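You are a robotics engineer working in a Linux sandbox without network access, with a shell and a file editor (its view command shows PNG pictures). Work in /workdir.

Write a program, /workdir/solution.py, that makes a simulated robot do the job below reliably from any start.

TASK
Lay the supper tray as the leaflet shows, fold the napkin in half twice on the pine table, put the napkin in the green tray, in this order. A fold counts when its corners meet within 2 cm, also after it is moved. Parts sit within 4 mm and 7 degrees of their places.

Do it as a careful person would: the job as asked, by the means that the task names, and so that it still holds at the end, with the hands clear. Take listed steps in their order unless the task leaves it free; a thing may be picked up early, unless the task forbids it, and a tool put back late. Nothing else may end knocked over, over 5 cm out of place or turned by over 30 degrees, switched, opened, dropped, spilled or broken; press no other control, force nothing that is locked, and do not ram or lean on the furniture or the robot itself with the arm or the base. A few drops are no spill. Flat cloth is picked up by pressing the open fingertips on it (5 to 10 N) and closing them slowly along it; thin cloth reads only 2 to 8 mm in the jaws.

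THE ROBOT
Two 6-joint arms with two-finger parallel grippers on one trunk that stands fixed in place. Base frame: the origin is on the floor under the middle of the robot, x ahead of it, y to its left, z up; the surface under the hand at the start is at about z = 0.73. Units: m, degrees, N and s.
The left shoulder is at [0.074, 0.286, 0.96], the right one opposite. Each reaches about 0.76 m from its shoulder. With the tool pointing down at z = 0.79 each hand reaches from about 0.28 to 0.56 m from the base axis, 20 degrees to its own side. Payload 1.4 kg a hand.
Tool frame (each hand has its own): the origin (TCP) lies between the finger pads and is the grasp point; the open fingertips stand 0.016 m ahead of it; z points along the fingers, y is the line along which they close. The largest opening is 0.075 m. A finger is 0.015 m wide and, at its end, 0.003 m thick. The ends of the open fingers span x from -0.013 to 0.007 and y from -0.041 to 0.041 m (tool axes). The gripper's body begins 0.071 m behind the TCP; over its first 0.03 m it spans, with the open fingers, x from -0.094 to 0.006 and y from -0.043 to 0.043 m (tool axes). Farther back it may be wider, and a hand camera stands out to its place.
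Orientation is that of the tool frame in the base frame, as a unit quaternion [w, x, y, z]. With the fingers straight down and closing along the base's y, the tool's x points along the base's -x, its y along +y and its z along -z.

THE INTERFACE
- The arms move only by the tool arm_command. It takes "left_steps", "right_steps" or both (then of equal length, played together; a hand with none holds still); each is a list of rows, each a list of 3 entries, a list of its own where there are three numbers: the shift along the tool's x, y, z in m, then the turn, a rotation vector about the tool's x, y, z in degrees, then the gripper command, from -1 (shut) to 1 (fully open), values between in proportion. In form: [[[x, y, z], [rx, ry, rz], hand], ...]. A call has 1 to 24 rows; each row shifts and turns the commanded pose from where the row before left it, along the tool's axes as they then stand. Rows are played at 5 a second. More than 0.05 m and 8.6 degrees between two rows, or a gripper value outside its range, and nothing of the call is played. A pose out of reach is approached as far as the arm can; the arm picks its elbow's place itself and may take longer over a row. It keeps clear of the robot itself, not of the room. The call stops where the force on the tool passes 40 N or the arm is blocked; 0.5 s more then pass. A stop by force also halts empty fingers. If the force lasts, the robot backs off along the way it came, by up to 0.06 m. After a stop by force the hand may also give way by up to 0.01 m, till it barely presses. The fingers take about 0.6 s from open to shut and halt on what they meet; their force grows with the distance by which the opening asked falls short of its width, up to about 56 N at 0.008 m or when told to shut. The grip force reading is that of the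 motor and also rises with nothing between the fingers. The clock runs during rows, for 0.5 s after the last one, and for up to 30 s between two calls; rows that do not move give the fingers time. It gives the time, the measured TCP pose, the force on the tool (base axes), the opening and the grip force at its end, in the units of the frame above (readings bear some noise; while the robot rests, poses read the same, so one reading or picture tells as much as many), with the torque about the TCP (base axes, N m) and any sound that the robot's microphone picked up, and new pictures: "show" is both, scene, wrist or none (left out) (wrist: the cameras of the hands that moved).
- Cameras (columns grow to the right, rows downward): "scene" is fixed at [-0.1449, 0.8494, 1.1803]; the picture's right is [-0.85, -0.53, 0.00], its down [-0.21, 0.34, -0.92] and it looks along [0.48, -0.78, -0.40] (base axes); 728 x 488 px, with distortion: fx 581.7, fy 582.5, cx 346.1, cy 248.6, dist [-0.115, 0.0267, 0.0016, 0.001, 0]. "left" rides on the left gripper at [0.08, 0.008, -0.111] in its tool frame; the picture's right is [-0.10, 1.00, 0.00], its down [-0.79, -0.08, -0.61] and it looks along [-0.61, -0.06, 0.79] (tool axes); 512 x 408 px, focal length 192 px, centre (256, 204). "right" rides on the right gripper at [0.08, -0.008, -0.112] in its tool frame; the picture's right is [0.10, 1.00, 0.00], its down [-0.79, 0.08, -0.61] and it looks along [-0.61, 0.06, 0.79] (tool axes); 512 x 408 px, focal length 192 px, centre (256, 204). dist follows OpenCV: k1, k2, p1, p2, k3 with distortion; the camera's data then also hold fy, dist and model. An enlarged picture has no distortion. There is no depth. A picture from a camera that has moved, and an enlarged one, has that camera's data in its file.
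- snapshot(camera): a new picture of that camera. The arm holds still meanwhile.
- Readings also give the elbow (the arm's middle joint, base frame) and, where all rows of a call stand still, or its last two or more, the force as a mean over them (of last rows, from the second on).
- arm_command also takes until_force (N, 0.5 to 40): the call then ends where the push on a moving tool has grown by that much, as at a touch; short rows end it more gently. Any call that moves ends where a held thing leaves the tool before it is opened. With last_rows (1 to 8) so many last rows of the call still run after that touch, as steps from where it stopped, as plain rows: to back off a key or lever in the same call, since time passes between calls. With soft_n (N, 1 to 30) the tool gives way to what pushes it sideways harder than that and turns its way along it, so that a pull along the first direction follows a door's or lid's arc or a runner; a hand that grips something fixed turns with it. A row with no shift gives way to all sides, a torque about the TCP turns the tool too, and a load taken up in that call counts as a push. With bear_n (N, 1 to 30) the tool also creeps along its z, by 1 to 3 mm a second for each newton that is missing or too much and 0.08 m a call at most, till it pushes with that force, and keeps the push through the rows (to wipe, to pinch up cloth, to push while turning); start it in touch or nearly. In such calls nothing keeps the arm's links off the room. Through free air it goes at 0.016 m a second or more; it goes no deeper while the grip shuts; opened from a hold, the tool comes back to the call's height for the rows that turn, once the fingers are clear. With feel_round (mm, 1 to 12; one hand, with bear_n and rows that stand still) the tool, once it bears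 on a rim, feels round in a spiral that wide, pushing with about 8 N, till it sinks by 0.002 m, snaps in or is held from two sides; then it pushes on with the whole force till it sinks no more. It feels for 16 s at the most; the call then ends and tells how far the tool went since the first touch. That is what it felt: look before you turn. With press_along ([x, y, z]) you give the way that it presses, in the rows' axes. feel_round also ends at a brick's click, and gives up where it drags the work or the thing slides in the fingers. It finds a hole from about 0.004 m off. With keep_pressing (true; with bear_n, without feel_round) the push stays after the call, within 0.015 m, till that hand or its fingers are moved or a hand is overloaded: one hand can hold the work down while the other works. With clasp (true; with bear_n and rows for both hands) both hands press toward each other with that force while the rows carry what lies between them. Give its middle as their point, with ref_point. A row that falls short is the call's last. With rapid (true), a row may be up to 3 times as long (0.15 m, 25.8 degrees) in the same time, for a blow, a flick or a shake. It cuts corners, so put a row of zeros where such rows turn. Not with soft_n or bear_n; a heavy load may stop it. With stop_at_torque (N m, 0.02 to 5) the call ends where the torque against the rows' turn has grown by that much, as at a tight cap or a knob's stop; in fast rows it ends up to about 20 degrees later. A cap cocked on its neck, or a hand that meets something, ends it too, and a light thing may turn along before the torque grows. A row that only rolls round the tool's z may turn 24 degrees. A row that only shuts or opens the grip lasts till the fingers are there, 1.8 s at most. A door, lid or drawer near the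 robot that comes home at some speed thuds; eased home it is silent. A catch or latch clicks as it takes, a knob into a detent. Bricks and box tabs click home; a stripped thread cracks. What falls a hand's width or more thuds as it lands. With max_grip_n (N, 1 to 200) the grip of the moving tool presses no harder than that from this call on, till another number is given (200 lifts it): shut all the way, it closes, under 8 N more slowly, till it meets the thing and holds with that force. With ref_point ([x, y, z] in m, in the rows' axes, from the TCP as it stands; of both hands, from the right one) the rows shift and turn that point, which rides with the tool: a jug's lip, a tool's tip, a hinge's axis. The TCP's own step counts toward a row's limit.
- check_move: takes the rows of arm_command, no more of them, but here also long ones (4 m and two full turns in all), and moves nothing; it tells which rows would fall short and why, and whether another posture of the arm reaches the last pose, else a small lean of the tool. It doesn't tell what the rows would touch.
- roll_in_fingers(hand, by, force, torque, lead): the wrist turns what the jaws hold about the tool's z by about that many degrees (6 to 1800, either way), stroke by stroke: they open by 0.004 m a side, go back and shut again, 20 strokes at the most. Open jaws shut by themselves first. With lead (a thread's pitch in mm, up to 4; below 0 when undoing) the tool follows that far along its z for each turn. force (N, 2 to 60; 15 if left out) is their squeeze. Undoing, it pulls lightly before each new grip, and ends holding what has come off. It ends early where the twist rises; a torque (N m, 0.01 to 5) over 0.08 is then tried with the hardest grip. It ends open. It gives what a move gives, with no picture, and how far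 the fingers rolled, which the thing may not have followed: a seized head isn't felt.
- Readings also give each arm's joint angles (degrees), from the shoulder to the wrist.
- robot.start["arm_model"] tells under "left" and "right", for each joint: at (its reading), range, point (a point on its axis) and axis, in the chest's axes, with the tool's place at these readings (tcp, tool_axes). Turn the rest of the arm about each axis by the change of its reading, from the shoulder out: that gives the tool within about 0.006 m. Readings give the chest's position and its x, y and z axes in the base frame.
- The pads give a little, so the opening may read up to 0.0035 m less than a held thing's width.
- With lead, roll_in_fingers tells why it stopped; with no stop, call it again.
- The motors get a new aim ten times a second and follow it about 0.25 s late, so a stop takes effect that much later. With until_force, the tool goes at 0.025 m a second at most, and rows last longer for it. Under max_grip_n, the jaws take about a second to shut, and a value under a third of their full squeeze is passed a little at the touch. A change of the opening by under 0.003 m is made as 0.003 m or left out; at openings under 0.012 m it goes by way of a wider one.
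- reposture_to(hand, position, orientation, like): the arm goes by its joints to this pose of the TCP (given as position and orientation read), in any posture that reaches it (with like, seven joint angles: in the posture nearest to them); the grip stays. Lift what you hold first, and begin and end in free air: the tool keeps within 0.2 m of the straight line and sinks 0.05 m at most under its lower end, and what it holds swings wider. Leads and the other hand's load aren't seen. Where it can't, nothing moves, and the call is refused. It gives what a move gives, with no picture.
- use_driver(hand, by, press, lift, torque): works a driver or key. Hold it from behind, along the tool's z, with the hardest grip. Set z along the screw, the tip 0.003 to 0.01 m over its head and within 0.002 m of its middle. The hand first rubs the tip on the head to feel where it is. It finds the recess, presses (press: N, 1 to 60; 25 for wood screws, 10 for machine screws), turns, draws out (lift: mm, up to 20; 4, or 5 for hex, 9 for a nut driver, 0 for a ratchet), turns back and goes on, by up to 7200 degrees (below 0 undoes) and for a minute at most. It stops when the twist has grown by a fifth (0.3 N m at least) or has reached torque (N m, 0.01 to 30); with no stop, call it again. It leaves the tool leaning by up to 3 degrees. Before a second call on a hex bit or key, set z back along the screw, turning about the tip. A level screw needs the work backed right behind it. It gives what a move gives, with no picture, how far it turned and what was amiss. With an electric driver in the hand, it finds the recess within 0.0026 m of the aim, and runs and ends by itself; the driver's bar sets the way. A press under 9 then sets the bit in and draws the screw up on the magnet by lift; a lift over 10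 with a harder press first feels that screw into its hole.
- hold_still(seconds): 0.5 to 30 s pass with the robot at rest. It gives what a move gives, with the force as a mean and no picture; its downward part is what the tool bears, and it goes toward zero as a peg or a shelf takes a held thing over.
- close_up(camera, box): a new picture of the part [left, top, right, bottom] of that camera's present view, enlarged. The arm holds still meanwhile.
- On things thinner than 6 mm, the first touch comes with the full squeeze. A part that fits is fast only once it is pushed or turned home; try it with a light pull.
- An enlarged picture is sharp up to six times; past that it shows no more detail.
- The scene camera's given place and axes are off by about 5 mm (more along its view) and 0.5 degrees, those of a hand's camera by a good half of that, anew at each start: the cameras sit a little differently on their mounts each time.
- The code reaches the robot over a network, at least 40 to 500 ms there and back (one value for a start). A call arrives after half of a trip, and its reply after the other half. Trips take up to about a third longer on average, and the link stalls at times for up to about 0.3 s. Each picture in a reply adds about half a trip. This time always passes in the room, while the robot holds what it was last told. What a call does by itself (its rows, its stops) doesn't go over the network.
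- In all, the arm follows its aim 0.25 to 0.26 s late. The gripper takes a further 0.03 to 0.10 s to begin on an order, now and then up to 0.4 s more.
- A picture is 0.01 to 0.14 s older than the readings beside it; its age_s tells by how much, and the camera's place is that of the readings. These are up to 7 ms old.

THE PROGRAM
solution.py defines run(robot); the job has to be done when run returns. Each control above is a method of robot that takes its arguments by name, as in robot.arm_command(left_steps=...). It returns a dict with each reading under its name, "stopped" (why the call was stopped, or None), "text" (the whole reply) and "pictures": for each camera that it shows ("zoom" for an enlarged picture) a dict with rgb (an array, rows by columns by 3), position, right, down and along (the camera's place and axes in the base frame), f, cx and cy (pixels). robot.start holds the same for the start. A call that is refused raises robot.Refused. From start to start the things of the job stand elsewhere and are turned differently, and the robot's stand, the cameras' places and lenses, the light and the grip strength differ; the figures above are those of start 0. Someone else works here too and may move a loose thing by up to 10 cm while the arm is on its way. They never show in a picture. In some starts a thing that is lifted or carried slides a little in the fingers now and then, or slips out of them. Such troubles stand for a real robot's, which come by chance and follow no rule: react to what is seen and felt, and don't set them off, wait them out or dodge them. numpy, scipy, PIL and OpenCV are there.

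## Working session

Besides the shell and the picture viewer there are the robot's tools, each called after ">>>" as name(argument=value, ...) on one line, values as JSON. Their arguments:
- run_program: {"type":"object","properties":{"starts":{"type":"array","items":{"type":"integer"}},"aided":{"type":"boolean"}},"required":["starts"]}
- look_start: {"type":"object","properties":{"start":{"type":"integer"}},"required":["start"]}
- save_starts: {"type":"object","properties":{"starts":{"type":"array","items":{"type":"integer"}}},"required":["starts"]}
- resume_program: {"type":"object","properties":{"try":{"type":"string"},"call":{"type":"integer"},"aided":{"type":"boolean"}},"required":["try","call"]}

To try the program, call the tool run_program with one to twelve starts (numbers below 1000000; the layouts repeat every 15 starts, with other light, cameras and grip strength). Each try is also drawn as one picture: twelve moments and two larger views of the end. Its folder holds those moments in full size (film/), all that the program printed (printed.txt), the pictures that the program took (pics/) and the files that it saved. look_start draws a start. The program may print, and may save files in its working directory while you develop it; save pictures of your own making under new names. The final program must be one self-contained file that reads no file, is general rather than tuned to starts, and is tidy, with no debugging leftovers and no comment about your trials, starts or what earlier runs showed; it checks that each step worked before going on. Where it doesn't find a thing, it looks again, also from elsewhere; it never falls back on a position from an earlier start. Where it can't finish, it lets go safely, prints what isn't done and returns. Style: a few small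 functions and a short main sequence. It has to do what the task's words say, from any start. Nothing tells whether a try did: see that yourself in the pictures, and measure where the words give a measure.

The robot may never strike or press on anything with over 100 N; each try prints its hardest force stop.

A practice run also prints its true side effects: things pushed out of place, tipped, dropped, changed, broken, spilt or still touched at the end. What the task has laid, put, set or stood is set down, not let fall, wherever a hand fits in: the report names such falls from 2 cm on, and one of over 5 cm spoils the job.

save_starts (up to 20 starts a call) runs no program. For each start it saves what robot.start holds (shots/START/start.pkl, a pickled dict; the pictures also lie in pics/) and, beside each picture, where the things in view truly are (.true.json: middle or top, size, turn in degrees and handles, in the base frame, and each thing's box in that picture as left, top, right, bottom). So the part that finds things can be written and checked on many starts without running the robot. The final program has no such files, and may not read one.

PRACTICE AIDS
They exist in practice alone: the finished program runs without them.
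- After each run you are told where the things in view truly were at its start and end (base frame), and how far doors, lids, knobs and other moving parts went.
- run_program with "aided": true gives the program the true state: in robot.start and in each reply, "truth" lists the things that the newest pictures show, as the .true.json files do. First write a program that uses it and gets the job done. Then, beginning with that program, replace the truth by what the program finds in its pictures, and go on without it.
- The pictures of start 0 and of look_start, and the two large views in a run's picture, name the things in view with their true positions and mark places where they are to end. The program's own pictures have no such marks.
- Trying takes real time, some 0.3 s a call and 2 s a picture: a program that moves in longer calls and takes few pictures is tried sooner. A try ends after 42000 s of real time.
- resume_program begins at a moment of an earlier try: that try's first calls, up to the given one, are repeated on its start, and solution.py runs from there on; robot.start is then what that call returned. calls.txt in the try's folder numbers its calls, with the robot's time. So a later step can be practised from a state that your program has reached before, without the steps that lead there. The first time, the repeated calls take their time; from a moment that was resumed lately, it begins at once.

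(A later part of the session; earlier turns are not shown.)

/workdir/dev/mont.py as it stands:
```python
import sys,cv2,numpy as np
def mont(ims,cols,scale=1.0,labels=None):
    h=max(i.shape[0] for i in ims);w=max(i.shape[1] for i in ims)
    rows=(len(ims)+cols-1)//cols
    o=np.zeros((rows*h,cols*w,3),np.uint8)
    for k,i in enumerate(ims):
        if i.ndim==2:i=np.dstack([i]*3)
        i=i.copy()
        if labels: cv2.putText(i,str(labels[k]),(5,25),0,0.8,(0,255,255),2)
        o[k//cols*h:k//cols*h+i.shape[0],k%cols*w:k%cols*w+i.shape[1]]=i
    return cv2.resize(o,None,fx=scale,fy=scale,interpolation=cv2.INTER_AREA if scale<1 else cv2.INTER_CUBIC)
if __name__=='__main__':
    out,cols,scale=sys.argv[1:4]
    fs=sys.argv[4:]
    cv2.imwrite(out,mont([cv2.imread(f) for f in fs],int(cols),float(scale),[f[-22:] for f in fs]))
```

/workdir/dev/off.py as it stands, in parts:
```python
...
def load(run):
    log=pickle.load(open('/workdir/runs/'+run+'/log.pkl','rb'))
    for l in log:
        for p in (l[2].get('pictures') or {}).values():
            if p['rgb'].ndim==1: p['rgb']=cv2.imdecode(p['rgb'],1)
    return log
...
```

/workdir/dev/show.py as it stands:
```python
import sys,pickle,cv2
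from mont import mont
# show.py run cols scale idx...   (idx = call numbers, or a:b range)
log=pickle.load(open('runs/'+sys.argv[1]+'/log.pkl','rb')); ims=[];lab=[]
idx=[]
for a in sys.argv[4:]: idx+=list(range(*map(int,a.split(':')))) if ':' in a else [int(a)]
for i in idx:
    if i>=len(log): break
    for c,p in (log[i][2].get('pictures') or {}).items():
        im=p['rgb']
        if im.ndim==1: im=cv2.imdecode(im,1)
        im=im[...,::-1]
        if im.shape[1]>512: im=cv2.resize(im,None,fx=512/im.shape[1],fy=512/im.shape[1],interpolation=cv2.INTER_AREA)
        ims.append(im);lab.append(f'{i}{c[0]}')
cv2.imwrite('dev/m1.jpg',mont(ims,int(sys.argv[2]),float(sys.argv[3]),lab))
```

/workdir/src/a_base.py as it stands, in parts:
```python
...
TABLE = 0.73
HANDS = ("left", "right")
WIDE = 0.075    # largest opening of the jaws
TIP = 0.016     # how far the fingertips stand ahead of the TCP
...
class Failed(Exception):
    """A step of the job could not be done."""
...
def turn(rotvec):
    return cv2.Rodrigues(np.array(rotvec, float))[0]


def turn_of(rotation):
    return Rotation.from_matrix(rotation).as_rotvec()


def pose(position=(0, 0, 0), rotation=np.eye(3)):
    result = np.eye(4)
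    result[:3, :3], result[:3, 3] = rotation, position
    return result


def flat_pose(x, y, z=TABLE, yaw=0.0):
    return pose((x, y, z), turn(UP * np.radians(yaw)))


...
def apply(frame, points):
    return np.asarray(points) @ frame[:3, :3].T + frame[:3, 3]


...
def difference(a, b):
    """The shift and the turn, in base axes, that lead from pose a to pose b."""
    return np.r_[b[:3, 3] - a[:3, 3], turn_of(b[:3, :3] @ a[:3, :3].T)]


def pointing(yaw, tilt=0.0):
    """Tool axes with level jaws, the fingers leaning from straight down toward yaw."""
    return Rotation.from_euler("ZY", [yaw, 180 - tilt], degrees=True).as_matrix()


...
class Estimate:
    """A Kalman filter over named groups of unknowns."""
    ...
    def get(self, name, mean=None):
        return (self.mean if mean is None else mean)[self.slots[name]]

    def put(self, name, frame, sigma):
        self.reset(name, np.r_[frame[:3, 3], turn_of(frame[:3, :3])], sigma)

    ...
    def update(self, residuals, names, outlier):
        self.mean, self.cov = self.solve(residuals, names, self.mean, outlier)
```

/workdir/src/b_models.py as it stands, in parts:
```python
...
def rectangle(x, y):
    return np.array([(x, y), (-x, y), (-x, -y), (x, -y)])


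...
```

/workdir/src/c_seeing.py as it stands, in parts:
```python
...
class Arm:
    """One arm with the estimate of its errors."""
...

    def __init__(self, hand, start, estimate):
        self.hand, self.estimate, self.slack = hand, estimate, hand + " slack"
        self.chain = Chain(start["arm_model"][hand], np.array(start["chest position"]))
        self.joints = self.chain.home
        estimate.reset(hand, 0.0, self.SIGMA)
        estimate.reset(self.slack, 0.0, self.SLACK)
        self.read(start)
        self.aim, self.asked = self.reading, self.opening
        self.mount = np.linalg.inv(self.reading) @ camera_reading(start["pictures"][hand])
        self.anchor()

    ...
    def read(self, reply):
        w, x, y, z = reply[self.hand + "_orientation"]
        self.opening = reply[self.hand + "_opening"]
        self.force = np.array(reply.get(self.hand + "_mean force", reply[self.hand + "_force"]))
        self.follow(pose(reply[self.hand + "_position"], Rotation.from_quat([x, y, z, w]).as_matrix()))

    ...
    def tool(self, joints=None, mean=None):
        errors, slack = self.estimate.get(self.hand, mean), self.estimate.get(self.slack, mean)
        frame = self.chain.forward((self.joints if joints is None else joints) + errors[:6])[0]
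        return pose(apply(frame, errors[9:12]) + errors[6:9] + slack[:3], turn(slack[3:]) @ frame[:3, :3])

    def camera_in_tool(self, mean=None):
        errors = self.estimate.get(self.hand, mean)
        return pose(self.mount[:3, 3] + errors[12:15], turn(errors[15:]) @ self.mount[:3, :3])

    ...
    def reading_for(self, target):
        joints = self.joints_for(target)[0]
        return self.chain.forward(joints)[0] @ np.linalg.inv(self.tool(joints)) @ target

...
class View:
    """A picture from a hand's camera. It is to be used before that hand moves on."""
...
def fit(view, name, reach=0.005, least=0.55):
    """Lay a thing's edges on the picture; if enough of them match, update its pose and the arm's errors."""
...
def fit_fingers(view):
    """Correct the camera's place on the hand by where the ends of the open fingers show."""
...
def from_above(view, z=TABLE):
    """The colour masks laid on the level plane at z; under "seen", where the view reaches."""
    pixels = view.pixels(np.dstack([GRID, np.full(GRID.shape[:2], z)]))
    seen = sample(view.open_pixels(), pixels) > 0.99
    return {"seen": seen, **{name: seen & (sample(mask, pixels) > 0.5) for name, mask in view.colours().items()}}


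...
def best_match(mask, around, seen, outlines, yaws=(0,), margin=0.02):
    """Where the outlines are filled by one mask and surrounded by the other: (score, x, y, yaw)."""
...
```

```bash
cd /workdir && python3 - <<'E'
p='src/c_seeing.py'; s=open(p).read()
s=s.replace('''    def __init__(self, hand, start, estimate):
        self.hand, self.estimate, self.slack = hand, estimate, hand + " slack"
''','''    def __init__(self, robot, hand, estimate):
        start = robot.start
        self.robot, self.hand, self.estimate, self.slack = robot, hand, estimate, hand + " slack"
''')
s=s.rstrip()+"\n\n\n"
open(p,'w').write(s)
E
cat > src/d_moving.py <<'E'
# ---------------------------------------------------------------- moving

def play(rows, **options):
    """Send each arm's rows of (reading, opening); the reply to the last call."""
    for first in range(0, max(map(len, rows.values())), 24):
        steps = {}
        for arm, own in rows.items():
            for reading, arm.asked in own[first:first + 24]:
                step, arm.aim = np.linalg.inv(arm.aim) @ reading, reading
                steps.setdefault(arm.hand + "_steps", []).append(
                    [step[:3, 3].tolist(), np.degrees(turn_of(step[:3, :3])).tolist(),
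                     float(np.clip(2 * arm.asked / WIDE - 1, -1, 1))])
        reply = arm.robot.arm_command(**steps, **options)
        for arm in rows:
            arm.read(reply)
            lag = difference(arm.reading, arm.aim)
            if np.linalg.norm(lag[:3]) > 0.007 or np.linalg.norm(lag[3:]) > 0.025:
                arm.aim = arm.reading
        if reply["stopped"]:
            break
    return reply


def move(paths, step=0.03, opening=None, **options):
    """Lead each arm through its poses, the arms in step with each other."""
    rows = {arm: [(arm.aim, None)] for arm in paths}
    for targets in zip(*paths.values()):
        legs = {arm: (rows[arm][-1][0], difference(rows[arm][-1][0], arm.reading_for(target)))
                for arm, target in zip(paths, targets)}
        count = 1 + int(max(max(np.linalg.norm(way[:3]) / step, np.linalg.norm(way[3:]) / 0.14)
                            for _, way in legs.values()))
        for arm, (begin, way) in legs.items():
            rows[arm] += [(advanced(begin, way * (i + 1) / count), arm.asked if opening is None else opening)
                          for i in range(count)]
    reply = play({arm: own[1:] for arm, own in rows.items()}, **options)
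    if reply["stopped"] and "until_force" not in options:
        raise Failed(f"a move was stopped: {reply['stopped']}")
    return reply


def grip(arms, opening, count=1, **options):
    return play({arm: [(arm.aim, value) for value in np.linspace(arm.asked, opening, count + 1)[1:]]
                 for arm in arms}, **options)


def settle(targets, within=0.0007):
    """Add to the commands what the joints' friction has held back."""
    for _ in range(4):
        errors = {arm: difference(arm.tool(), target) for arm, target in targets.items()}
        TRACE("settle", *[np.round(e * ([1e3] * 3 + [57.3] * 3), 1) for e in errors.values()])  # DEV
        rows = {arm: [(advanced(arm.aim, 0.9 * error), arm.asked)] for arm, error in errors.items()
                if within < np.linalg.norm(error * [1, 1, 1, 0.06, 0.06, 0.06]) < 0.015}
        if not rows:
            return
        play(rows)


def glance(arm, around=None):
    """A new picture from this hand: all of its view, or enlarged to just hold the points."""
    if around is None:
        return View(arm, arm.robot.snapshot(camera=arm.hand)["pictures"][arm.hand])
    lens = arm.robot.start["pictures"][arm.hand]
    size = np.array(lens["rgb"].shape[1::-1])
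    local = apply(np.linalg.inv(arm.tool() @ arm.camera_in_tool()), around)
    pixels = lens["f"] * local[:, :2] / np.maximum(local[:, 2:], 1e-3) + [lens["cx"], lens["cy"]]
    low = np.clip(pixels.min(axis=0), 0, size - 64)
    box = np.r_[low, np.clip(pixels.max(axis=0), low + 64, size)]
    return View(arm, arm.robot.close_up(camera=arm.hand, box=[int(v) for v in box])["pictures"]["zoom"])


E
python3 - <<'E'
p='/workdir/src/a_base.py'; s=open(p).read()
s=s.replace('''def pointing(''','''def advanced(frame, by):
    return pose(frame[:3, 3] + by[:3], turn(by[3:]) @ frame[:3, :3])


def pointing(''')
open(p,'w').write(s)
E
cat > src/e_survey.py <<'E'
# ---------------------------------------------------------------- looking round

# Poses (x, y, z, yaw, tilt) of the left and the right hand, well above all that stands on the table.
LOOKOUTS = [
    ((0.30, 0.28, 0.93, 0, -5), (0.30, -0.28, 0.93, 0, -5)),
    ((0.38, 0.20, 0.88, 70, 10), (0.36, -0.20, 0.88, -75, 10)),
    ((0.33, 0.05, 0.90, -45, 0), (0.45, -0.30, 0.93, 0, 0)),
    ((0.40, 0.30, 0.88, -75, 15), (0.38, -0.30, 0.88, 70, 15)),
]
TRAYS = {"tray": ("red", TRAY_HALF, 0.008), "green tray": ("green", (GREEN_HALF, GREEN_HALF), 0.02)}


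def lookout(x, y, z, yaw, tilt):
    return pose((x, y, z), pointing(yaw, tilt))


def find_tray(view, name):
    """Search the whole view for one of the trays."""
    colour, half, height = TRAYS[name]
    masks = from_above(view, TABLE + height)
    score, x, y, yaw = best_match(masks[colour], ~masks[colour], masks["seen"], [rectangle(*half)], range(-40, 45, 8))
    TRACE("find", name, np.round([score, x, y, yaw], 3))  # DEV
    if score < 0.5:
        return False
    view.arm.estimate.put(name, flat_pose(x, y, TABLE, yaw), [0.05, 0.05, 1e-4, 1e-4, 1e-4, 0.2])
    return fit(view, name, 0.025)


def survey(arms):
    """Look at the trays from several sides, which finds them and tells the arms' errors."""
    reply, known, views = arms[0].robot.start, set(), {arm: [] for arm in arms}
    for poses in [None] + LOOKOUTS:
        if poses:
            reply = move({arm: [lookout(*p)] for arm, p in zip(arms, poses)}, show="wrist")
        for arm, nearest in zip(arms[::-1], TRAYS):
            view = View(arm, reply["pictures"][arm.hand])
            views[arm].append(view)
            for name in sorted(TRAYS, key=lambda name: name != nearest):
                if name in known:
                    fit(view, name, 0.016)
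                elif name == nearest and find_tray(view, name):
                    known.add(name)
    for arm in arms:
        view = View(arm, reply["pictures"][arm.hand])
        view.rgb = np.mean([v.rgb for v in views[arm]], axis=0)
        fit_fingers(view)
    if len(known) < len(TRAYS):
        raise Failed("the trays were not found")


E
cat > dev/head.py <<'E'


# ================================================================ dev harness
import sys, pickle, time, traceback, base64, zlib
np.set_printoptions(linewidth=200, suppress=True, precision=4)
A = np.array
class Rec:
    def __init__(s, robot):
        s.r = robot; s.start = robot.start; s.Refused = robot.Refused; s.log = [('start', {}, robot.start, None)]; s.last = dict(robot.start); s.arms = []; s.T = {}; s.note(robot.start); s.extra = {}
    def note(s, r):
        st = [t for t in r.get('truth') or [] if t['name'] == 'long chopstick']
        if st: s.T['sticks'] = st
        for t in r.get('truth') or []: s.T[t['name']] = t
    def state(s):
        if not s.arms: return None
        e = s.arms[0].estimate
        return pickle.dumps((e.__dict__, [{k: v for k, v in a.__dict__.items() if k not in ('robot', 'estimate', 'chain')} for a in s.arms], s.extra))
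    def __getattr__(s, n):
        def f(**k):
            st = s.state()
            r = getattr(s.r, n)(**k); s.last.update(r); s.note(r)
            q = dict(r); q['pictures'] = {c: {**p, 'rgb': cv2.imencode('.png', p['rgb'])[1].ravel()} for c, p in (r.get('pictures') or {}).items()}
            s.log.append((n, k, q, st))
            o = {a: b for a, b in k.items() if not a.endswith('_steps')}
            if 't' in r and n != 'snapshot':
                print('#%d t=%.1f' % (len(s.log) - 1, r['t']), o or '', r.get('stopped') or '', *['%s%d %s F%s o=%.1f g=%.0f' % (h[0], len(k[h + '_steps']), np.round(r[h + '_position'], 3), r[h + '_force'], r[h + '_opening'] * 1e3, r[h + '_grip_force']) for h in HANDS if h + '_steps' in k])
            else: print('#%d' % (len(s.log) - 1), n, o)
            return r
        return f
REC = [None]
def TRACE(kind, *a):
    if kind == 'fit':
        view, name, mean, points, pixels, found, matched, res = a
        d = difference(view.arm.tool(), view.arm.tool(mean=mean)); e = view.arm.estimate
        print('   fit', view.arm.hand[0], name, len(found), int(found.sum()), int(matched), round(float(np.median(abs(res))), 2), 'arm', np.round(d[:3] * 1e3, 1), np.round(np.degrees(d[3:]), 1), 'at', np.round(e.get(name, mean)[:3], 4), np.round(np.degrees(e.get(name, mean)[3:]), 1))
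    elif kind == 'arms': REC[0].arms = a[0]
    elif kind == 'scene': scene_zoom(*a)
    elif kind == 'truth':
        for n in a:
            t = REC[0].T.get(n)
            for t in (t if isinstance(t, list) else [t] if t else []): print('   TRUTH', n, {k: v for k, v in t.items() if k not in ('name', 'box', 'size', 'corners')})
    else: print('  ', kind, *a)
def scene_zoom(p, w):
    r = REC[0]; c = r.start['pictures']['scene']; d = A(p) - c['position']
    x, y = d @ c['right'] / (d @ c['along']), d @ c['down'] / (d @ c['along']); s = 1 + c['dist'][0] * (x * x + y * y)
    u = A([c['f'] * x * s + c['cx'], c['f'] * y * s + c['cy']]); h = w * c['f'] / np.linalg.norm(d); H, W = c['rgb'].shape[:2]
    try: r.close_up(camera='scene', box=[int(max(0, u[0] - h)), int(max(0, u[1] - h * .67)), int(min(W, u[0] + h)), int(min(H, u[1] + h * .67))])
    except r.Refused as e: print(e)
def restore(rec, blob):
    start, state = pickle.loads(zlib.decompress(base64.b64decode(blob))); now = rec.start; rec.start = start
    e, arms_state, rec.extra = pickle.loads(state); est = Estimate(); arms = [Arm(rec, h, est) for h in HANDS]; est.__dict__.update(e)
    for a, d in zip(arms, arms_state): a.__dict__.update(d)
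    rec.arms = arms
    return arms
_run = globals().get('run')
def run(robot):
    sys.stdout = open('out.txt', 'w', buffering=1)
    rec = REC[0] = Rec(robot); t0 = time.time(); c0 = time.process_time()
    try: (globals().get('main') or _run)(rec)
    except Exception: traceback.print_exc(file=sys.stdout)
    finally: pickle.dump(rec.log, open('log.pkl', 'wb')); print('wall', time.time() - t0, 'cpu', time.process_time() - c0)
E
cat > dev/build.py <<'E'
"""build.py [exp.py] [RUN CALL] | final  -> solution.py ; RUN CALL embeds the state after that call as BLOB"""
import sys,glob,pickle,zlib,base64,numpy as np
src=''.join(open(f).read() for f in sorted(glob.glob('/workdir/src/*.py')))
a=sys.argv[1:]
if a==['final']: out=''.join(l for l in src.splitlines(True) if not l.rstrip().endswith('# DEV')).rstrip()+'\n'
else:
    out=src+open('/workdir/dev/head.py').read()
    if len(a)>1:
        log=pickle.load(open(f'/workdir/runs/{a[1]}/log.pkl','rb')); st=log[int(a[2])+1][3]
        s=dict(pickle.load(open(f'/workdir/runs/{a[3]}/log.pkl','rb'))[0][2] if len(a)>3 else log[0][2])
        s['pictures']={c:{**p,'rgb':np.zeros_like(p['rgb'])} for c,p in s['pictures'].items()}
        out+='\nBLOB=%r\n'%base64.b64encode(zlib.compress(pickle.dumps((s,st)))).decode()
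    if a: out+=open('/workdir/dev/'+a[0]).read()
compile(out,'solution.py','exec'); open('/workdir/solution.py','w').write(out); print(len(out.splitlines()),'lines')
E
cat > dev/e4.py <<'E'
def main(r):
    est=Estimate(); arms=[Arm(r,h,est) for h in HANDS]; r.arms=arms
    survey(arms)
    off=est.get('tray')[:3]-r.T['supper tray']['centre']; off[2]=0; print('off',off)
    def nap():
        t=r.T['napkin']; print('  napkin',t['own_corners'],t['top_z'],t['lies_open']); return A(t['own_corners'])+off
    C=nap(); ce=C.mean(0)
    lay={(53,2):0,(57,0):4,(56,2):5,(51,4):7,(49,2):8,(45,5):11}
    key=min(lay,key=lambda k:np.hypot(*(A(k)/100-A(r.T['napkin'].get('centre',r.T['napkin'].get('top')))[:2]))); lay=lay[key]
    # yaw, opening, inset x, inset y, force
    yaw,op,ix,iy,F={0:(90,.075,.045,.02,8),4:(0,.075,.015,.045,8),5:(90,.075,.015,.02,8),7:(90,.05,.032,.02,10),8:(45,.075,.038,.038,8),11:(0,.05,.015,.032,10)}[lay]
    print('LAY',lay,yaw,op,ix,iy,F)
    pick=lambda sx,sy:C[np.argmax((C-ce)@A([sx,sy,0]))]
    sg=dict(zip(arms,(1,-1)))
    R={a:pointing(-sg[a]*yaw) if yaw!=45 else pointing(sg[a]*yaw) for a in arms}
    P={a:A([*(pick(-1,sg[a])[:2]+[ix,-sg[a]*iy]),TABLE+TIP]) for a in arms}
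    at=lambda d:{a:pose(P[a]+d,R[a]) for a in arms}
    go=lambda d,**k:move({a:[p] for a,p in at(d).items()},**k)
    def tips():
        for a in arms: r.close_up(camera=a.hand,box=[156,100,356,260])
    x=go([0,0,.07],opening=op,show='wrist')
    for a in arms:
        v=View(a,x['pictures'][a.hand])
        for n in TRAYS: fit(v,n,.008)
    go([0,0,.008],step=.015); settle(at([0,0,.006]))
    grip(arms,op,8,bear_n=F)
    for a in arms: d=difference(at([0,0,0])[a],a.tool()); print('touch',(d[:3]*1e3).round(1),np.degrees(d[3:]).round(1))
    tips()
    grip(arms,op*.4,6,bear_n=F); tips()
    grip(arms,0,6,bear_n=F)
    for a in arms: a.aim=a.reading
    go([0.005,0,.06],step=.01); tips(); scene_zoom(ce+[-.12,0,.03],.22); nap()
    if min(a.opening for a in arms)<.0008: return
    go([0.04,0,.2],step=.015); scene_zoom(ce+[-.1,0,.08],.3); nap()
    go([-0.04,0,.17],step=.015,show='wrist'); scene_zoom(ce+[-.1,0,.08],.3)
    C=nap(); low=C[C[:,2]<.76]; far={a:low[np.argmax(low[:,1]*sg[a])] for a in arms}
    P={a:A([far[a][0]-.015,P[a][1],P[a][2]]) for a in arms}
    go([-.14,0,.14],step=.015); go([-.06,0,.09],step=.015); scene_zoom(ce+[0,0,.05],.25)
    go([0,0,.015],step=.015); scene_zoom(ce+[0,0,.02],.25); tips(); nap()
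    grip(arms,.05,3); go([0,0,.06],step=.015); scene_zoom(ce+[0,0,.0],.22); nap()
    move({a:[pose(P[a]+[-.06,0,.17],pointing(0))] for a in arms},opening=WIDE,show='wrist'); nap()
E
python3 dev/build.py e4.py
```

```text
704 lines
```

>>> run_program(starts=[30,34,35,37,38,41], aided=true)

```text
start 30: the program ran to its end; ended at 67 s after 36 calls; force stops 0; side effects: none; picture: runs/006_start30/film.png
truly, at the start (base frame, m): rice bowl middle [0.555, -0.229, 0.757], turned 175.0 degrees; relish dish middle [0.62, -0.396, 0.743], turned 120.0 degrees; tea cup middle [0.498, -0.352, 0.759], turned 41.0 degrees; long chopstick middle [0.271, 0.068, 0.747], turned 75.0 degrees; long chopstick middle [0.308, 0.058, 0.747], turned 75.0 degrees; napkin middle [0.53, 0.02, 0.73], its own corners [[0.693, -0.151, 0.731], [0.698, 0.172, 0.731], [0.376, 0.184, 0.731], [0.37, -0.138, 0.731]], 100% lying open; pine table top [0.598, -0.01, 0.73], turned 90.0 degrees; basket top [0.486, 0.309, 0.735], turned -77.0 degrees; chopstick stand middle [0.29, 0.063, 0.736], turned -105.0 degrees; supper tray middle [0.333, -0.285, 0.742], turned -90.0 degrees; green tray middle [0.486, 0.309, 0.745], turned -77.0 degrees
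truly, at the end (base frame, m): rice bowl middle [0.555, -0.229, 0.757], turned 175.0 degrees; relish dish middle [0.62, -0.396, 0.743], turned 120.0 degrees; tea cup middle [0.498, -0.352, 0.759], turned 41.0 degrees; long chopstick middle [0.271, 0.068, 0.747], turned 75.0 degrees; long chopstick middle [0.308, 0.058, 0.747], turned 75.0 degrees; napkin middle [0.461, 0.017, 0.733], its own corners [[0.506, -0.158, 0.731], [0.527, 0.165, 0.731], [0.502, 0.18, 0.732], [0.46, -0.136, 0.732]], 44% lying open; pine table top [0.598, -0.01, 0.73], turned 90.0 degrees; basket top [0.486, 0.309, 0.735], turned -77.0 degrees; green tray middle [0.486, 0.309, 0.745], turned -77.0 degrees; chopstick stand middle [0.29, 0.063, 0.736], turned -105.0 degrees; supper tray middle [0.333, -0.285, 0.742], turned -90.0 degrees; supper tray leaflet middle [0.827, -0.09, 0.863], turned -89.0 degrees

start 34: the program ran to its end; ended at 62 s after 34 calls; force stops 1, the hardest at 106 N; side effects: su napkin is still touched; picture: runs/006_start34/film.png
truly, at the start (base frame, m): rice bowl middle [0.593, -0.245, 0.757], turned -170.0 degrees; relish dish middle [0.555, -0.375, 0.743], turned 107.0 degrees; tea cup middle [0.656, -0.368, 0.759], turned 129.0 degrees; long chopstick middle [0.318, -0.061, 0.747], turned 112.0 degrees; long chopstick middle [0.354, -0.047, 0.747], turned 112.0 degrees; napkin middle [0.572, -0.002, 0.731], its own corners [[0.726, -0.18, 0.731], [0.748, 0.142, 0.731], [0.426, 0.169, 0.735], [0.405, -0.153, 0.731]], 100% lying open; pine table top [0.648, -0.06, 0.73], turned 90.0 degrees; basket top [0.424, 0.273, 0.735], turned -80.0 degrees; chopstick stand middle [0.336, -0.054, 0.736], turned -68.0 degrees; supper tray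 middle [0.383, -0.335, 0.742], turned -90.0 degrees; green tray middle [0.424, 0.273, 0.745], turned -80.0 degrees
truly, at the end (base frame, m): rice bowl middle [0.593, -0.245, 0.757], turned -170.0 degrees; relish dish middle [0.555, -0.375, 0.743], turned 107.0 degrees; tea cup middle [0.656, -0.368, 0.759], turned 129.0 degrees; long chopstick middle [0.318, -0.061, 0.747], turned 112.0 degrees; long chopstick middle [0.354, -0.047, 0.747], turned 112.0 degrees; napkin middle [0.518, 0.008, 0.734], its own corners [[0.591, -0.145, 0.731], [0.562, 0.174, 0.731], [0.504, 0.114, 0.737], [0.495, -0.116, 0.733]], 38% lying open; pine table top [0.648, -0.06, 0.73], turned 90.0 degrees; basket top [0.467, 0.211, 0.736], turned -61.0 degrees; green tray middle [0.467, 0.211, 0.746], turned -61.0 degrees; chopstick stand middle [0.336, -0.054, 0.736], turned -68.0 degrees; supper tray middle [0.383, -0.335, 0.742], turned -90.0 degrees; supper tray leaflet middle [0.882, -0.099, 0.863], turned -101.0 degrees

start 35: the program ran to its end; ended at 56 s after 36 calls; force stops 0; side effects: none; picture: runs/006_start35/film.png
truly, at the start (base frame, m): rice bowl middle [0.551, -0.182, 0.757], turned -3.0 degrees; relish dish middle [0.693, -0.255, 0.743], turned -23.0 degrees; tea cup middle [0.689, -0.398, 0.759], turned 164.0 degrees; long chopstick middle [0.317, 0.026, 0.747], turned 75.0 degrees; long chopstick middle [0.354, 0.016, 0.747], turned 75.0 degrees; napkin middle [0.565, 0.021, 0.73], its own corners [[0.734, -0.143, 0.731], [0.727, 0.179, 0.731], [0.404, 0.177, 0.731], [0.412, -0.144, 0.731]], 100% lying open; pine table top [0.648, -0.01, 0.73], turned 90.0 degrees; basket top [0.406, 0.296, 0.735], turned -75.0 degrees;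 chopstick stand middle [0.335, 0.021, 0.736], turned -105.0 degrees; supper tray middle [0.383, -0.285, 0.742], turned -90.0 degrees; green tray middle [0.406, 0.296, 0.745], turned -75.0 degrees
truly, at the end (base frame, m): rice bowl middle [0.551, -0.182, 0.757], turned -3.0 degrees; relish dish middle [0.693, -0.255, 0.743], turned -23.0 degrees; tea cup middle [0.689, -0.398, 0.759], turned 164.0 degrees; long chopstick middle [0.317, 0.026, 0.747], turned 75.0 degrees; long chopstick middle [0.354, 0.016, 0.747], turned 75.0 degrees; napkin middle [0.493, 0.014, 0.733], its own corners [[0.558, -0.156, 0.731], [0.559, 0.166, 0.731], [0.531, 0.17, 0.747], [0.536, -0.14, 0.736]], 47% lying open; pine table top [0.648, -0.01, 0.73], turned 90.0 degrees; basket top [0.406, 0.296, 0.735], turned -75.0 degrees; green tray middle [0.406, 0.296, 0.745], turned -75.0 degrees; supper tray middle [0.383, -0.285, 0.742], turned -90.0 degrees; chopstick stand middle [0.335, 0.021, 0.736], turned -105.0 degrees; supper tray leaflet middle [0.897, -0.178, 0.863], turned -81.0 degrees; mailer leaflet middle [0.627, 0.205, 0.498], turned -90.0 degrees; lunch box leaflet middle [0.627, -0.225, 0.498], turned -90.0 degrees

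start 37: the program ran to its end; ended at 61 s after 36 calls; force stops 0; side effects: none; picture: runs/006_start37/film.png
truly, at the start (base frame, m): rice bowl middle [0.62, -0.2, 0.757], turned -170.0 degrees; relish dish middle [0.544, -0.357, 0.743], turned 109.0 degrees; tea cup middle [0.695, -0.385, 0.759], turned 22.0 degrees; long chopstick middle [0.29, 0.008, 0.747], turned 87.0 degrees; long chopstick middle [0.328, 0.005, 0.747], turned 87.0 degrees; napkin middle [0.507, 0.036, 0.731], its own corners [[0.673, -0.132, 0.731], [0.672, 0.191, 0.731], [0.351, 0.195, 0.735], [0.35, -0.124, 0.731]], 100% lying open; pine table top [0.648, -0.01, 0.73], turned 90.0 degrees; basket top [0.482, 0.301, 0.735], turned -89.0 degrees; chopstick stand middle [0.309, 0.006, 0.736], turned -93.0 degrees; supper tray middle [0.383, -0.285, 0.742], turned -90.0 degrees; green tray middle [0.482, 0.301, 0.745], turned -89.0 degrees
truly, at the end (base frame, m): rice bowl middle [0.62, -0.2, 0.757], turned -170.0 degrees; relish dish middle [0.544, -0.357, 0.743], turned 109.0 degrees; tea cup middle [0.695, -0.385, 0.759], turned 22.0 degrees; long chopstick middle [0.29, 0.008, 0.747], turned 87.0 degrees; long chopstick middle [0.328, 0.005, 0.747], turned 87.0 degrees; napkin middle [0.451, 0.038, 0.733], its own corners [[0.509, -0.126, 0.731], [0.504, 0.196, 0.731], [0.484, 0.191, 0.733], [0.483, -0.126, 0.732]], 45% lying open; pine table top [0.648, -0.01, 0.73], turned 90.0 degrees; basket top [0.482, 0.301, 0.735], turned -89.0 degrees; green tray middle [0.482, 0.301, 0.745], turned -89.0 degrees; chopstick stand middle [0.309, 0.006, 0.736], turned -93.0 degrees; supper tray middle [0.383, -0.285, 0.742], turned -90.0 degrees

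start 38: the program ran to its end; ended at 40 s after 21 calls; force stops 0; side effects: su napkin is still touched; picture: runs/006_start38/film.png
truly, at the start (base frame, m): rice bowl middle [0.533, -0.195, 0.757], turned -135.0 degrees; relish dish middle [0.445, -0.322, 0.743], turned 145.0 degrees; tea cup middle [0.55, -0.338, 0.759], turned -26.0 degrees; long chopstick middle [0.235, 0.055, 0.747], turned 88.0 degrees; long chopstick middle [0.273, 0.053, 0.747], turned 88.0 degrees; napkin middle [0.487, 0.024, 0.731], its own corners [[0.653, -0.145, 0.731], [0.654, 0.178, 0.731], [0.331, 0.186, 0.731], [0.33, -0.137, 0.731]], 100% lying open; pine table top [0.548, -0.01, 0.73], turned 90.0 degrees; basket top [0.354, 0.319, 0.735], turned -100.0 degrees; chopstick stand middle [0.254, 0.054, 0.736], turned -92.0 degrees; supper tray middle [0.283, -0.285, 0.742], turned -90.0 degrees; green tray middle [0.354, 0.319, 0.745], turned -100.0 degrees
truly, at the end (base frame, m): rice bowl middle [0.533, -0.195, 0.757], turned -135.0 degrees; relish dish middle [0.445, -0.322, 0.743], turned 145.0 degrees; tea cup middle [0.55, -0.338, 0.759], turned -26.0 degrees; long chopstick middle [0.235, 0.055, 0.747], turned 88.0 degrees; long chopstick middle [0.273, 0.053, 0.747], turned 88.0 degrees; napkin middle [0.47, -0.002, 0.738], its own corners [[0.625, -0.177, 0.731], [0.637, 0.146, 0.731], [0.328, 0.153, 0.731], [0.362, -0.104, 0.764]], 95% lying open; pine table top [0.548, -0.01, 0.73], turned 90.0 degrees; basket top [0.354, 0.319, 0.735], turned -100.0 degrees; chopstick stand middle [0.254, 0.054, 0.736], turned -92.0 degrees; green tray middle [0.354, 0.319, 0.745], turned -100.0 degrees; supper tray middle [0.283, -0.285, 0.742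], turned -90.0 degrees; supper tray leaflet middle [0.761, -0.09, 0.863], turned -81.0 degrees

start 41: the program ran to its end; ended at 53 s after 36 calls; force stops 0; side effects: none; picture: runs/006_start41/film.png
truly, at the start (base frame, m): rice bowl middle [0.57, -0.18, 0.757], turned -69.0 degrees; relish dish middle [0.514, -0.416, 0.743], turned 4.0 degrees; tea cup middle [0.516, -0.33, 0.759], turned -162.0 degrees; long chopstick middle [0.223, 0.01, 0.747], turned 101.0 degrees; long chopstick middle [0.26, 0.017, 0.747], turned 101.0 degrees; napkin middle [0.452, 0.048, 0.73], its own corners [[0.608, -0.129, 0.731], [0.627, 0.193, 0.731], [0.305, 0.218, 0.731], [0.286, -0.104, 0.731]], 100% lying open; pine table top [0.548, -0.01, 0.73], turned 90.0 degrees; basket top [0.296, 0.334, 0.735], turned -92.0 degrees; chopstick stand middle [0.242, 0.013, 0.736], turned -79.0 degrees; supper tray middle [0.283, -0.285, 0.742], turned -90.0 degrees; green tray middle [0.296, 0.334, 0.745], turned -92.0 degrees
truly, at the end (base frame, m): rice bowl middle [0.57, -0.18, 0.757], turned -69.0 degrees; relish dish middle [0.514, -0.416, 0.743], turned 4.0 degrees; tea cup middle [0.516, -0.33, 0.759], turned -162.0 degrees; long chopstick middle [0.223, 0.01, 0.747], turned 101.0 degrees; long chopstick middle [0.26, 0.017, 0.747], turned 101.0 degrees; napkin middle [0.422, 0.055, 0.733], its own corners [[0.464, -0.118, 0.731], [0.472, 0.205, 0.731], [0.435, 0.201, 0.733], [0.425, -0.079, 0.732]], 46% lying open; pine table top [0.548, -0.01, 0.73], turned 90.0 degrees; basket top [0.296, 0.334, 0.735], turned -92.0 degrees; chopstick stand middle [0.242, 0.013, 0.736], turned -79.0 degrees; green tray middle [0.296, 0.334, 0.745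], turned -92.0 degrees; supper tray middle [0.283, -0.285, 0.742], turned -90.0 degrees; supper tray leaflet middle [0.816, -0.092, 0.863], turned -92.0 degrees
```

```bash
cd /workdir; cut -c1-230 runs/006_start37/out.txt; for s in 30 34 35 38 41; do echo == $s; grep -E "LAY|touch|bear_n|off|Error|Failed|stop|wall" runs/006_start$s/out.txt | cut -c1-260; done
```

```text
   find tray [ 0.811  0.386 -0.286  0.   ]
   fit r tray 245 244 244 0.13 arm [0.1 0.2 0.8] [ 1.  -0.4 -0.2] at [ 0.3885 -0.2808  0.73  ] [-0.  0.  2.]
   find green tray [0.9   0.474 0.282 0.   ]
   fit l green tray 70 70 70 0.02 arm [-1.1  1.   0.9] [ 4.6  2.2 -0.1] at [0.4808 0.3178 0.73  ] [-0.  -0.  -0.8]
   fit l tray 242 134 70 0.97 arm [ 5.8  0.7 -4.1] [ 0.5 -0.2  0.6] at [ 0.3891 -0.2741  0.73  ] [-0.   0.   9.9]
#1 t=3.9 {'show': 'wrist'}  l9 [0.307 0.291 0.928] F[-1.5, -1.7, 0.0] o=75.1 g=0 r9 [ 0.298 -0.278  0.931] F[1.6, -0.6, -0.8] o=75.1 g=0
   fit r tray 170 169 169 0.12 arm [1.3 1.7 0.5] [ 0.5  0.4 -1.3] at [ 0.3839 -0.2813  0.73  ] [0.  0.  0.7]
   fit r green tray 46 39 38 0.12 arm [-0.4  2.2  0.2] [ 0.1  0.1 -0.1] at [0.4722 0.3216 0.73  ] [-0.  -0.   1.2]
   fit l green tray 50 49 49 0.11 arm [ 4.4 13.7  3.6] [ 0.4 -1.8  0.1] at [0.4726 0.3185 0.73  ] [-0.  -0.   1.8]
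   fit l tray 54 23 16 0.12 arm [ 1.9 -0.1  0.7] [-0.2  0.1  0.3] at [ 0.383 -0.281  0.73 ] [0.  0.  0.3]
#2 t=7.1 {'show': 'wrist'}  l10 [0.384 0.198 0.877] F[-1.0, 0.6, -0.8] o=75.1 g=0 r10 [ 0.355 -0.201  0.882] F[0.2, -0.2, -0.2] o=75.1 g=0
   fit r tray 233 233 233 0.12 arm [-4.2 -1.7  0.2] [0.2 0.  0. ] at [ 0.3863 -0.2815  0.73  ] [0.  0.  0.8]
   fit l green tray 79 79 78 0.11 arm [-2.6  0.9  1. ] [ 0.1  0.1 -0.2] at [0.4737 0.3191 0.73  ] [-0.  -0.   1.9]
#3 t=11.2 {'show': 'wrist'}  l15 [0.335 0.05  0.899] F[0.6, -1.6, 0.6] o=75.1 g=0 r15 [ 0.446 -0.302  0.929] F[-3.4, 0.0, -1.5] o=75.1 g=0
   fit r tray 220 220 220 0.12 arm [-0.  -0.2 -2.7] [ 0.2 -0.  -0.1] at [ 0.3856 -0.2819  0.73  ] [-0.   0.   0.6]
   fit l green tray 35 35 35 0.22 arm [ 0.9  2.8 -0.4] [ 0.1  0.3 -0.3] at [0.475  0.3173 0.73  ] [-0.  -0.   1.7]
   fit l tray 43 29 29 0.12 arm [ 1.1 -0.5  0.1] [ 0.  -0.   0.2] at [ 0.3844 -0.2823  0.73  ] [-0.   0.   0.4]
#4 t=14.3 {'show': 'wrist'}  l9 [0.407 0.298 0.875] F[-0.7, 0.5, 0.8] o=75.1 g=0 r9 [ 0.38  -0.302  0.879] F[-1.9, 0.6, -1.5] o=75.1 g=0
   fit r tray 215 215 215 0.21 arm [0.3 0.1 0.1] [-0.4 -0.1 -0. ] at [ 0.3842 -0.2822  0.73  ] [0.  0.  0.4]
   fit l green tray 71 71 71 0.22 arm [ 4.2  3.6 -1. ] [-0.3 -0.6 -0.5] at [0.4769 0.316  0.73  ] [-0.  -0.   1.6]
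   fingers [-0.3 -0.1  0.3  0.1]
   fingers [-0.1  0.3  0.1 -0.2]
off [0.0028 0.0012 0.    ]
  napkin [[0.673, -0.132, 0.731], [0.672, 0.191, 0.731], [0.351, 0.195, 0.735], [0.35, -0.124, 0.731]] 0.742 1.0
LAY 7 90 0.05 0.032 0.02 10
#5 t=16.9 {'show': 'wrist'}  l7 [0.386 0.168 0.815] F[-2.0, 1.3, -0.5] o=50.0 g=0 r7 [ 0.386 -0.104  0.82 ] F[0.0, 0.7, 0.2] o=50.0 g=0
   fit r tray 65 65 65 0.2 arm [ 2.1 -2.1 -0.3] [-0.   0.   0.2] at [ 0.3862 -0.2835  0.73  ] [0.  0.  0.3]
#6 t=18.9   l5 [0.391 0.166 0.754] F[-0.2, 0.0, 1.0] o=50.0 g=0 r5 [ 0.382 -0.1    0.757] F[0.0, -0.8, 0.8] o=50.0 g=0
   settle [-0.5  0.5 -4.4  0.4  0.2 -0.2] [ 1.2 -0.4 -5.1 -0.3  0.3 -0.1]
#7 t=19.7   l1 [0.39  0.167 0.749] F[-0.6, 0.1, 1.2] o=50.0 g=0 r1 [ 0.382 -0.102  0.751] F[0.0, -1.2, 1.0] o=50.0 g=0
   settle [ 1.5 -0.7  0.2 -0.2 -0.3  0.1] [ 1.7  1.3  0.8  0.2 -0.3 -0.1]
#8 t=20.5   l1 [0.391 0.167 0.75 ] F[0.6, -0.2, 1.0] o=50.0 g=0 r1 [ 0.385 -0.1    0.752] F[0.8, 0.2, -1.4] o=50.0 g=0
   settle [ 0.1 -0.6 -0.2 -0.  -0.   0.1] [-1.1 -0.8 -0.3 -0.   0.1 -0.1]
#9 t=21.4   r1 [ 0.384 -0.1    0.751] F[0.0, 0.1, -0.3] o=50.0 g=0
   settle [ 0.1 -0.6 -0.2 -0.  -0.   0.1] [-0.4 -0.3  1.1  0.1  0.  -0.1]
#10 t=22.2   r1 [ 0.383 -0.1    0.752] F[2.3, 1.8, -1.3] o=50.0 g=0
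#11 t=24.5 {'bear_n': 10}  l8 [0.391 0.167 0.747] F[-2.6, -0.3, 9.2] o=50.0 g=1 r8 [ 0.385 -0.1    0.749] F[-0.9, -0.3, 8.9] o=50.0 g=0
touch [0.1 0.5 3.9] [ 0.3  0.1 -0.1]
touch [1.5 0.2 2.5] [ 0.1 -0.2 -0.2]
#12 close_up {'camera': 'left', 'box': [156, 100, 356, 260]}
#13 close_up {'camera': 'right', 'box': [156, 100, 356, 260]}
#14 t=38.0 {'bear_n': 10}  l6 [0.394 0.168 0.747] F[-2.2, 0.2, 13.3] o=18.1 g=1 r6 [ 0.389 -0.1    0.748] F[-0.7, 0.0, 11.8] o=20.4 g=0
#15 close_up {'camera': 'left', 'box': [156, 100, 356, 260]}
#16 close_up {'camera': 'right', 'box': [156, 100, 356, 260]}
#17 t=40.2 {'bear_n': 10} stopped in row 4 (left hand): the held thing left the tool; the commanded pose is now the measured one l6 [0.395 0.17  0.75 ] F[0.8, -0.5, 0.5] o=7.0 g=0 r6 [ 0.388 -0.101  0.752] F[0.2, 0.8, -0.4] o=6.3 
#18 t=42.0   l6 [0.391 0.168 0.797] F[-0.9, -0.6, -0.7] o=1.9 g=40 r6 [ 0.387 -0.1    0.798] F[-0.2, -0.7, -0.8] o=1.9 g=47
#19 close_up {'camera': 'left', 'box': [156, 100, 356, 260]}
#20 close_up {'camera': 'right', 'box': [156, 100, 356, 260]}
#21 close_up {'camera': 'scene', 'box': [213, 171, 463, 338]}
  napkin [[0.648, -0.126, 0.731], [0.638, 0.197, 0.731], [0.371, 0.192, 0.762], [0.382, -0.12, 0.763]] 0.798 0.86
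#22 t=45.5   l11 [0.423 0.171 0.939] F[0.3, 0.0, -0.2] o=1.9 g=40 r11 [ 0.428 -0.099  0.952] F[-2.0, -1.8, -1.4] o=1.9 g=47
#23 close_up {'camera': 'scene', 'box': [156, 111, 499, 341]}
  napkin [[0.559, -0.124, 0.731], [0.552, 0.197, 0.731], [0.4, 0.193, 0.905], [0.421, -0.117, 0.917]] 0.947 0.47
#24 t=47.5 {'show': 'wrist'}  l6 [0.345 0.172 0.905] F[2.5, -2.2, -0.1] o=1.9 g=40 r6 [ 0.348 -0.1    0.92 ] F[2.0, 0.5, 0.2] o=1.9 g=47
#25 close_up {'camera': 'scene', 'box': [156, 111, 499, 341]}
  napkin [[0.51, -0.126, 0.731], [0.505, 0.196, 0.731], [0.32, 0.194, 0.875], [0.342, -0.12, 0.885]] 0.915 0.56
#26 t=49.1   l3 [0.353 0.168 0.879] F[-0.6, 0.5, -0.2] o=1.9 g=40 r3 [ 0.36  -0.099  0.894] F[0.8, 1.3, 0.2] o=1.9 g=47
#27 t=51.2   l7 [0.435 0.172 0.832] F[-2.3, 0.4, 0.5] o=1.9 g=40 r7 [ 0.437 -0.1    0.834] F[-1.8, -1.9, 0.0] o=1.9 g=47
#28 close_up {'camera': 'scene', 'box': [145, 142, 416, 324]}
#29 t=53.4   l7 [0.501 0.166 0.764] F[0.5, 0.1, 0.6] o=1.9 g=40 r7 [ 0.497 -0.101  0.76 ] F[-2.3, -2.3, 0.1] o=1.9 g=48
#30 close_up {'camera': 'scene', 'box': [147, 158, 415, 338]}
#31 close_up {'camera': 'left', 'box': [156, 100, 356, 260]}
#32 close_up {'camera': 'right', 'box': [156, 100, 356, 260]}
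  napkin [[0.509, -0.126, 0.731], [0.504, 0.196, 0.731], [0.476, 0.189, 0.734], [0.481, -0.121, 0.732]] 0.764 0.42
#33 t=55.8   l3 [0.501 0.166 0.764] F[-0.3, -0.2, 0.1] o=50.0 g=0 r3 [ 0.497 -0.101  0.76 ] F[-0.3, -0.1, 0.0] o=50.0 g=0
#34 t=57.2   l4 [0.495 0.169 0.799] F[3.3, -0.9, -0.7] o=50.0 g=0 r4 [ 0.495 -0.102  0.796] F[-0.8, -1.0, -0.9] o=50.0 g=0
#35 close_up {'camera': 'scene', 'box': [164, 180, 399, 337]}
  napkin [[0.509, -0.126, 0.731], [0.504, 0.196, 0.731], [0.484, 0.191, 0.733], [0.483, -0.126, 0.732]] 0.764 0.45
#36 t=60.5 {'show': 'wrist'}  l12 [0.439 0.171 0.918] F[2.7, -0.5, 1.2] o=74.7 g=0 r12 [ 0.438 -0.1    0.916] F[4.2, 2.4, 1.9] o=74.7 g=0
  napkin [[0.509, -0.126, 0.731], [0.504, 0.196, 0.731], [0.484, 0.191, 0.733], [0.483, -0.126, 0.732]] 0.764 0.45
wall 663.7885961532593 cpu 4.205715049
== 30
off [0.0039 0.0018 0.    ]
LAY 0 90 0.075 0.045 0.02 8
#11 t=26.4 {'bear_n': 8}  l8 [0.423 0.159 0.747] F[0.4, 0.4, 7.2] o=74.9 g=0 r8 [ 0.419 -0.118  0.748] F[-0.7, 0.1, 7.7] o=74.9 g=0
touch [ 0.1 -0.4  3.5] [-0.1 -0.3 -0.2]
touch [2.4 1.7 2.1] [ 0.3 -0.7  0.1]
#14 t=35.5 {'bear_n': 8}  l6 [0.423 0.16  0.746] F[-0.5, 0.1, 9.3] o=28.3 g=2 r6 [ 0.419 -0.118  0.748] F[-0.7, 0.8, 9.3] o=28.3 g=1
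#17 t=43.3 {'bear_n': 8}  l6 [0.424 0.159 0.746] F[-1.9, -0.8, 9.6] o=2.4 g=7 r6 [ 0.421 -0.118  0.748] F[-1.3, 1.4, 8.4] o=2.8 g=15
wall 734.7863266468048 cpu 4.348015809
== 34
off [-0.0022 -0.0031  0.    ]
LAY 4 0 0.075 0.015 0.045 8
#11 t=28.1 {'bear_n': 8}  l8 [0.444 0.112 0.748] F[-1.0, 1.1, 6.8] o=75.1 g=0 r8 [ 0.422 -0.092  0.749] F[-1.5, -1.4, 8.1] o=74.8 g=0
touch [-1.2 -0.5  1.2] [ 0.2 -0.  -0.2]
touch [1.1 0.6 4.3] [ 0.2 -0.2  0.1]
#14 t=36.6 {'bear_n': 8} stopped in row 6 (left hand): the held thing left the tool; the commanded pose is now the measured one l6 [0.442 0.112 0.75 ] F[-3.0, 0.1, 1.6] o=30.8 g=0 r6 [ 0.421 -0.089  0.752] F[-0.1, 0.2, -0.6] o=27.8 g=0
#17 t=40.7 {'bear_n': 8}  l6 [0.445 0.112 0.747] F[-0.4, 0.5, 8.9] o=1.9 g=51 r6 [ 0.424 -0.088  0.749] F[-1.4, -1.4, 8.1] o=1.9 g=51
#34 t=62.2  stopped in row 2 (right hand): the force on the tool passed its limit at 106 N (the readings are from after the stop); the commanded pose is now the measured one l3 [0.535 0.102 0.812] F[-3.4, 1.1, -0.8] o=49.7 g=0 r3 [ 0.517 -0.097  0.755] F[-2.3,
    raise Failed(f"a move was stopped: {reply['stopped']}")
<run_path>.Failed: a move was stopped: stopped in row 2 (right hand): the force on the tool passed its limit at 106 N (the readings are from after the stop); the commanded pose is now the measured one
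wall 697.0797486305237 cpu 4.297641669
== 35
off [-0.0006  0.0011  0.    ]
LAY 5 90 0.075 0.015 0.02 8
#11 t=23.2 {'bear_n': 8}  l8 [0.418 0.15  0.748] F[-0.8, -0.5, 7.2] o=75.0 g=0 r8 [ 0.419 -0.126  0.745] F[-2.9, -2.1, 7.0] o=75.0 g=0
touch [ 0.1 -0.1  3.2] [ 0.4 -0.3 -0.1]
touch [ 0.9 -1.   0.7] [-0.4 -0.6 -0.3]
#14 t=31.1 {'bear_n': 8}  l6 [0.422 0.15  0.748] F[-1.8, 1.2, 10.0] o=28.1 g=1 r6 [ 0.427 -0.124  0.745] F[-0.9, 0.6, 10.6] o=28.1 g=2
#17 t=38.7 {'bear_n': 8}  l6 [0.426 0.15  0.748] F[-1.4, -0.3, 10.1] o=5.0 g=8 r6 [ 0.432 -0.124  0.744] F[0.2, 0.9, 10.1] o=9.2 g=55
wall 599.4425566196442 cpu 4.361327059
== 38
off [ 0.0025 -0.0031  0.    ]
LAY 8 45 0.075 0.038 0.038 8
#11 t=24.9 {'bear_n': 8}  l8 [0.375 0.145 0.749] F[-0.8, 0.7, 6.0] o=75.0 g=0 r8 [ 0.366 -0.103  0.748] F[-0.9, -1.5, 7.5] o=74.9 g=0
touch [ 0.9 -1.1 -4.3] [ 0.2 -0.  -0.1]
touch [1.6 2.1 0.4] [ 0.5 -0.3  0. ]
#14 t=33.0 {'bear_n': 8}  l6 [0.374 0.145 0.748] F[-1.3, 1.5, 11.7] o=30.4 g=1 r6 [ 0.366 -0.101  0.748] F[-1.0, -0.9, 10.9] o=30.3 g=2
#17 t=37.6 {'bear_n': 8}  l6 [0.376 0.142 0.748] F[-1.2, 0.9, 10.6] o=0.0 g=39 r6 [ 0.367 -0.099  0.748] F[-1.1, -2.2, 10.4] o=2.3 g=51
wall 367.45789098739624 cpu 3.6715843790000005
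== 41
off [0.002  0.0067 0.    ]
LAY 11 0 0.05 0.015 0.032 10
#11 t=24.4 {'bear_n': 10}  l8 [0.316 0.193 0.748] F[-0.9, -0.2, 10.3] o=50.2 g=0 r8 [ 0.3   -0.075  0.748] F[-0.9, -1.3, 6.5] o=49.8 g=0
touch [ 1.6 -0.5  2.8] [-0.  -0.3 -0.2]
touch [0.5 0.8 2.1] [0.  0.  0.3]
#14 t=33.2 {'bear_n': 10}  l6 [0.317 0.186 0.748] F[-0.1, -1.7, 11.0] o=19.8 g=0 r6 [ 0.302 -0.068  0.748] F[0.0, -0.2, 12.4] o=17.9 g=0
#17 t=35.0 {'bear_n': 10} stopped in row 3 (left hand): the held thing left the tool; the commanded pose is now the measured one l6 [0.315 0.182 0.749] F[-1.7, 0.3, 0.6] o=9.9 g=1 r6 [ 0.302 -0.061  0.75 ] F[0.3, 0.3, -0.1] o=7.6 g=0
wall 509.6858992576599 cpu 4.1513369
```

```bash
cd /workdir && python3 dev/show.py 006_start37 5 0.6 9:40
```

```text
(no output)
```

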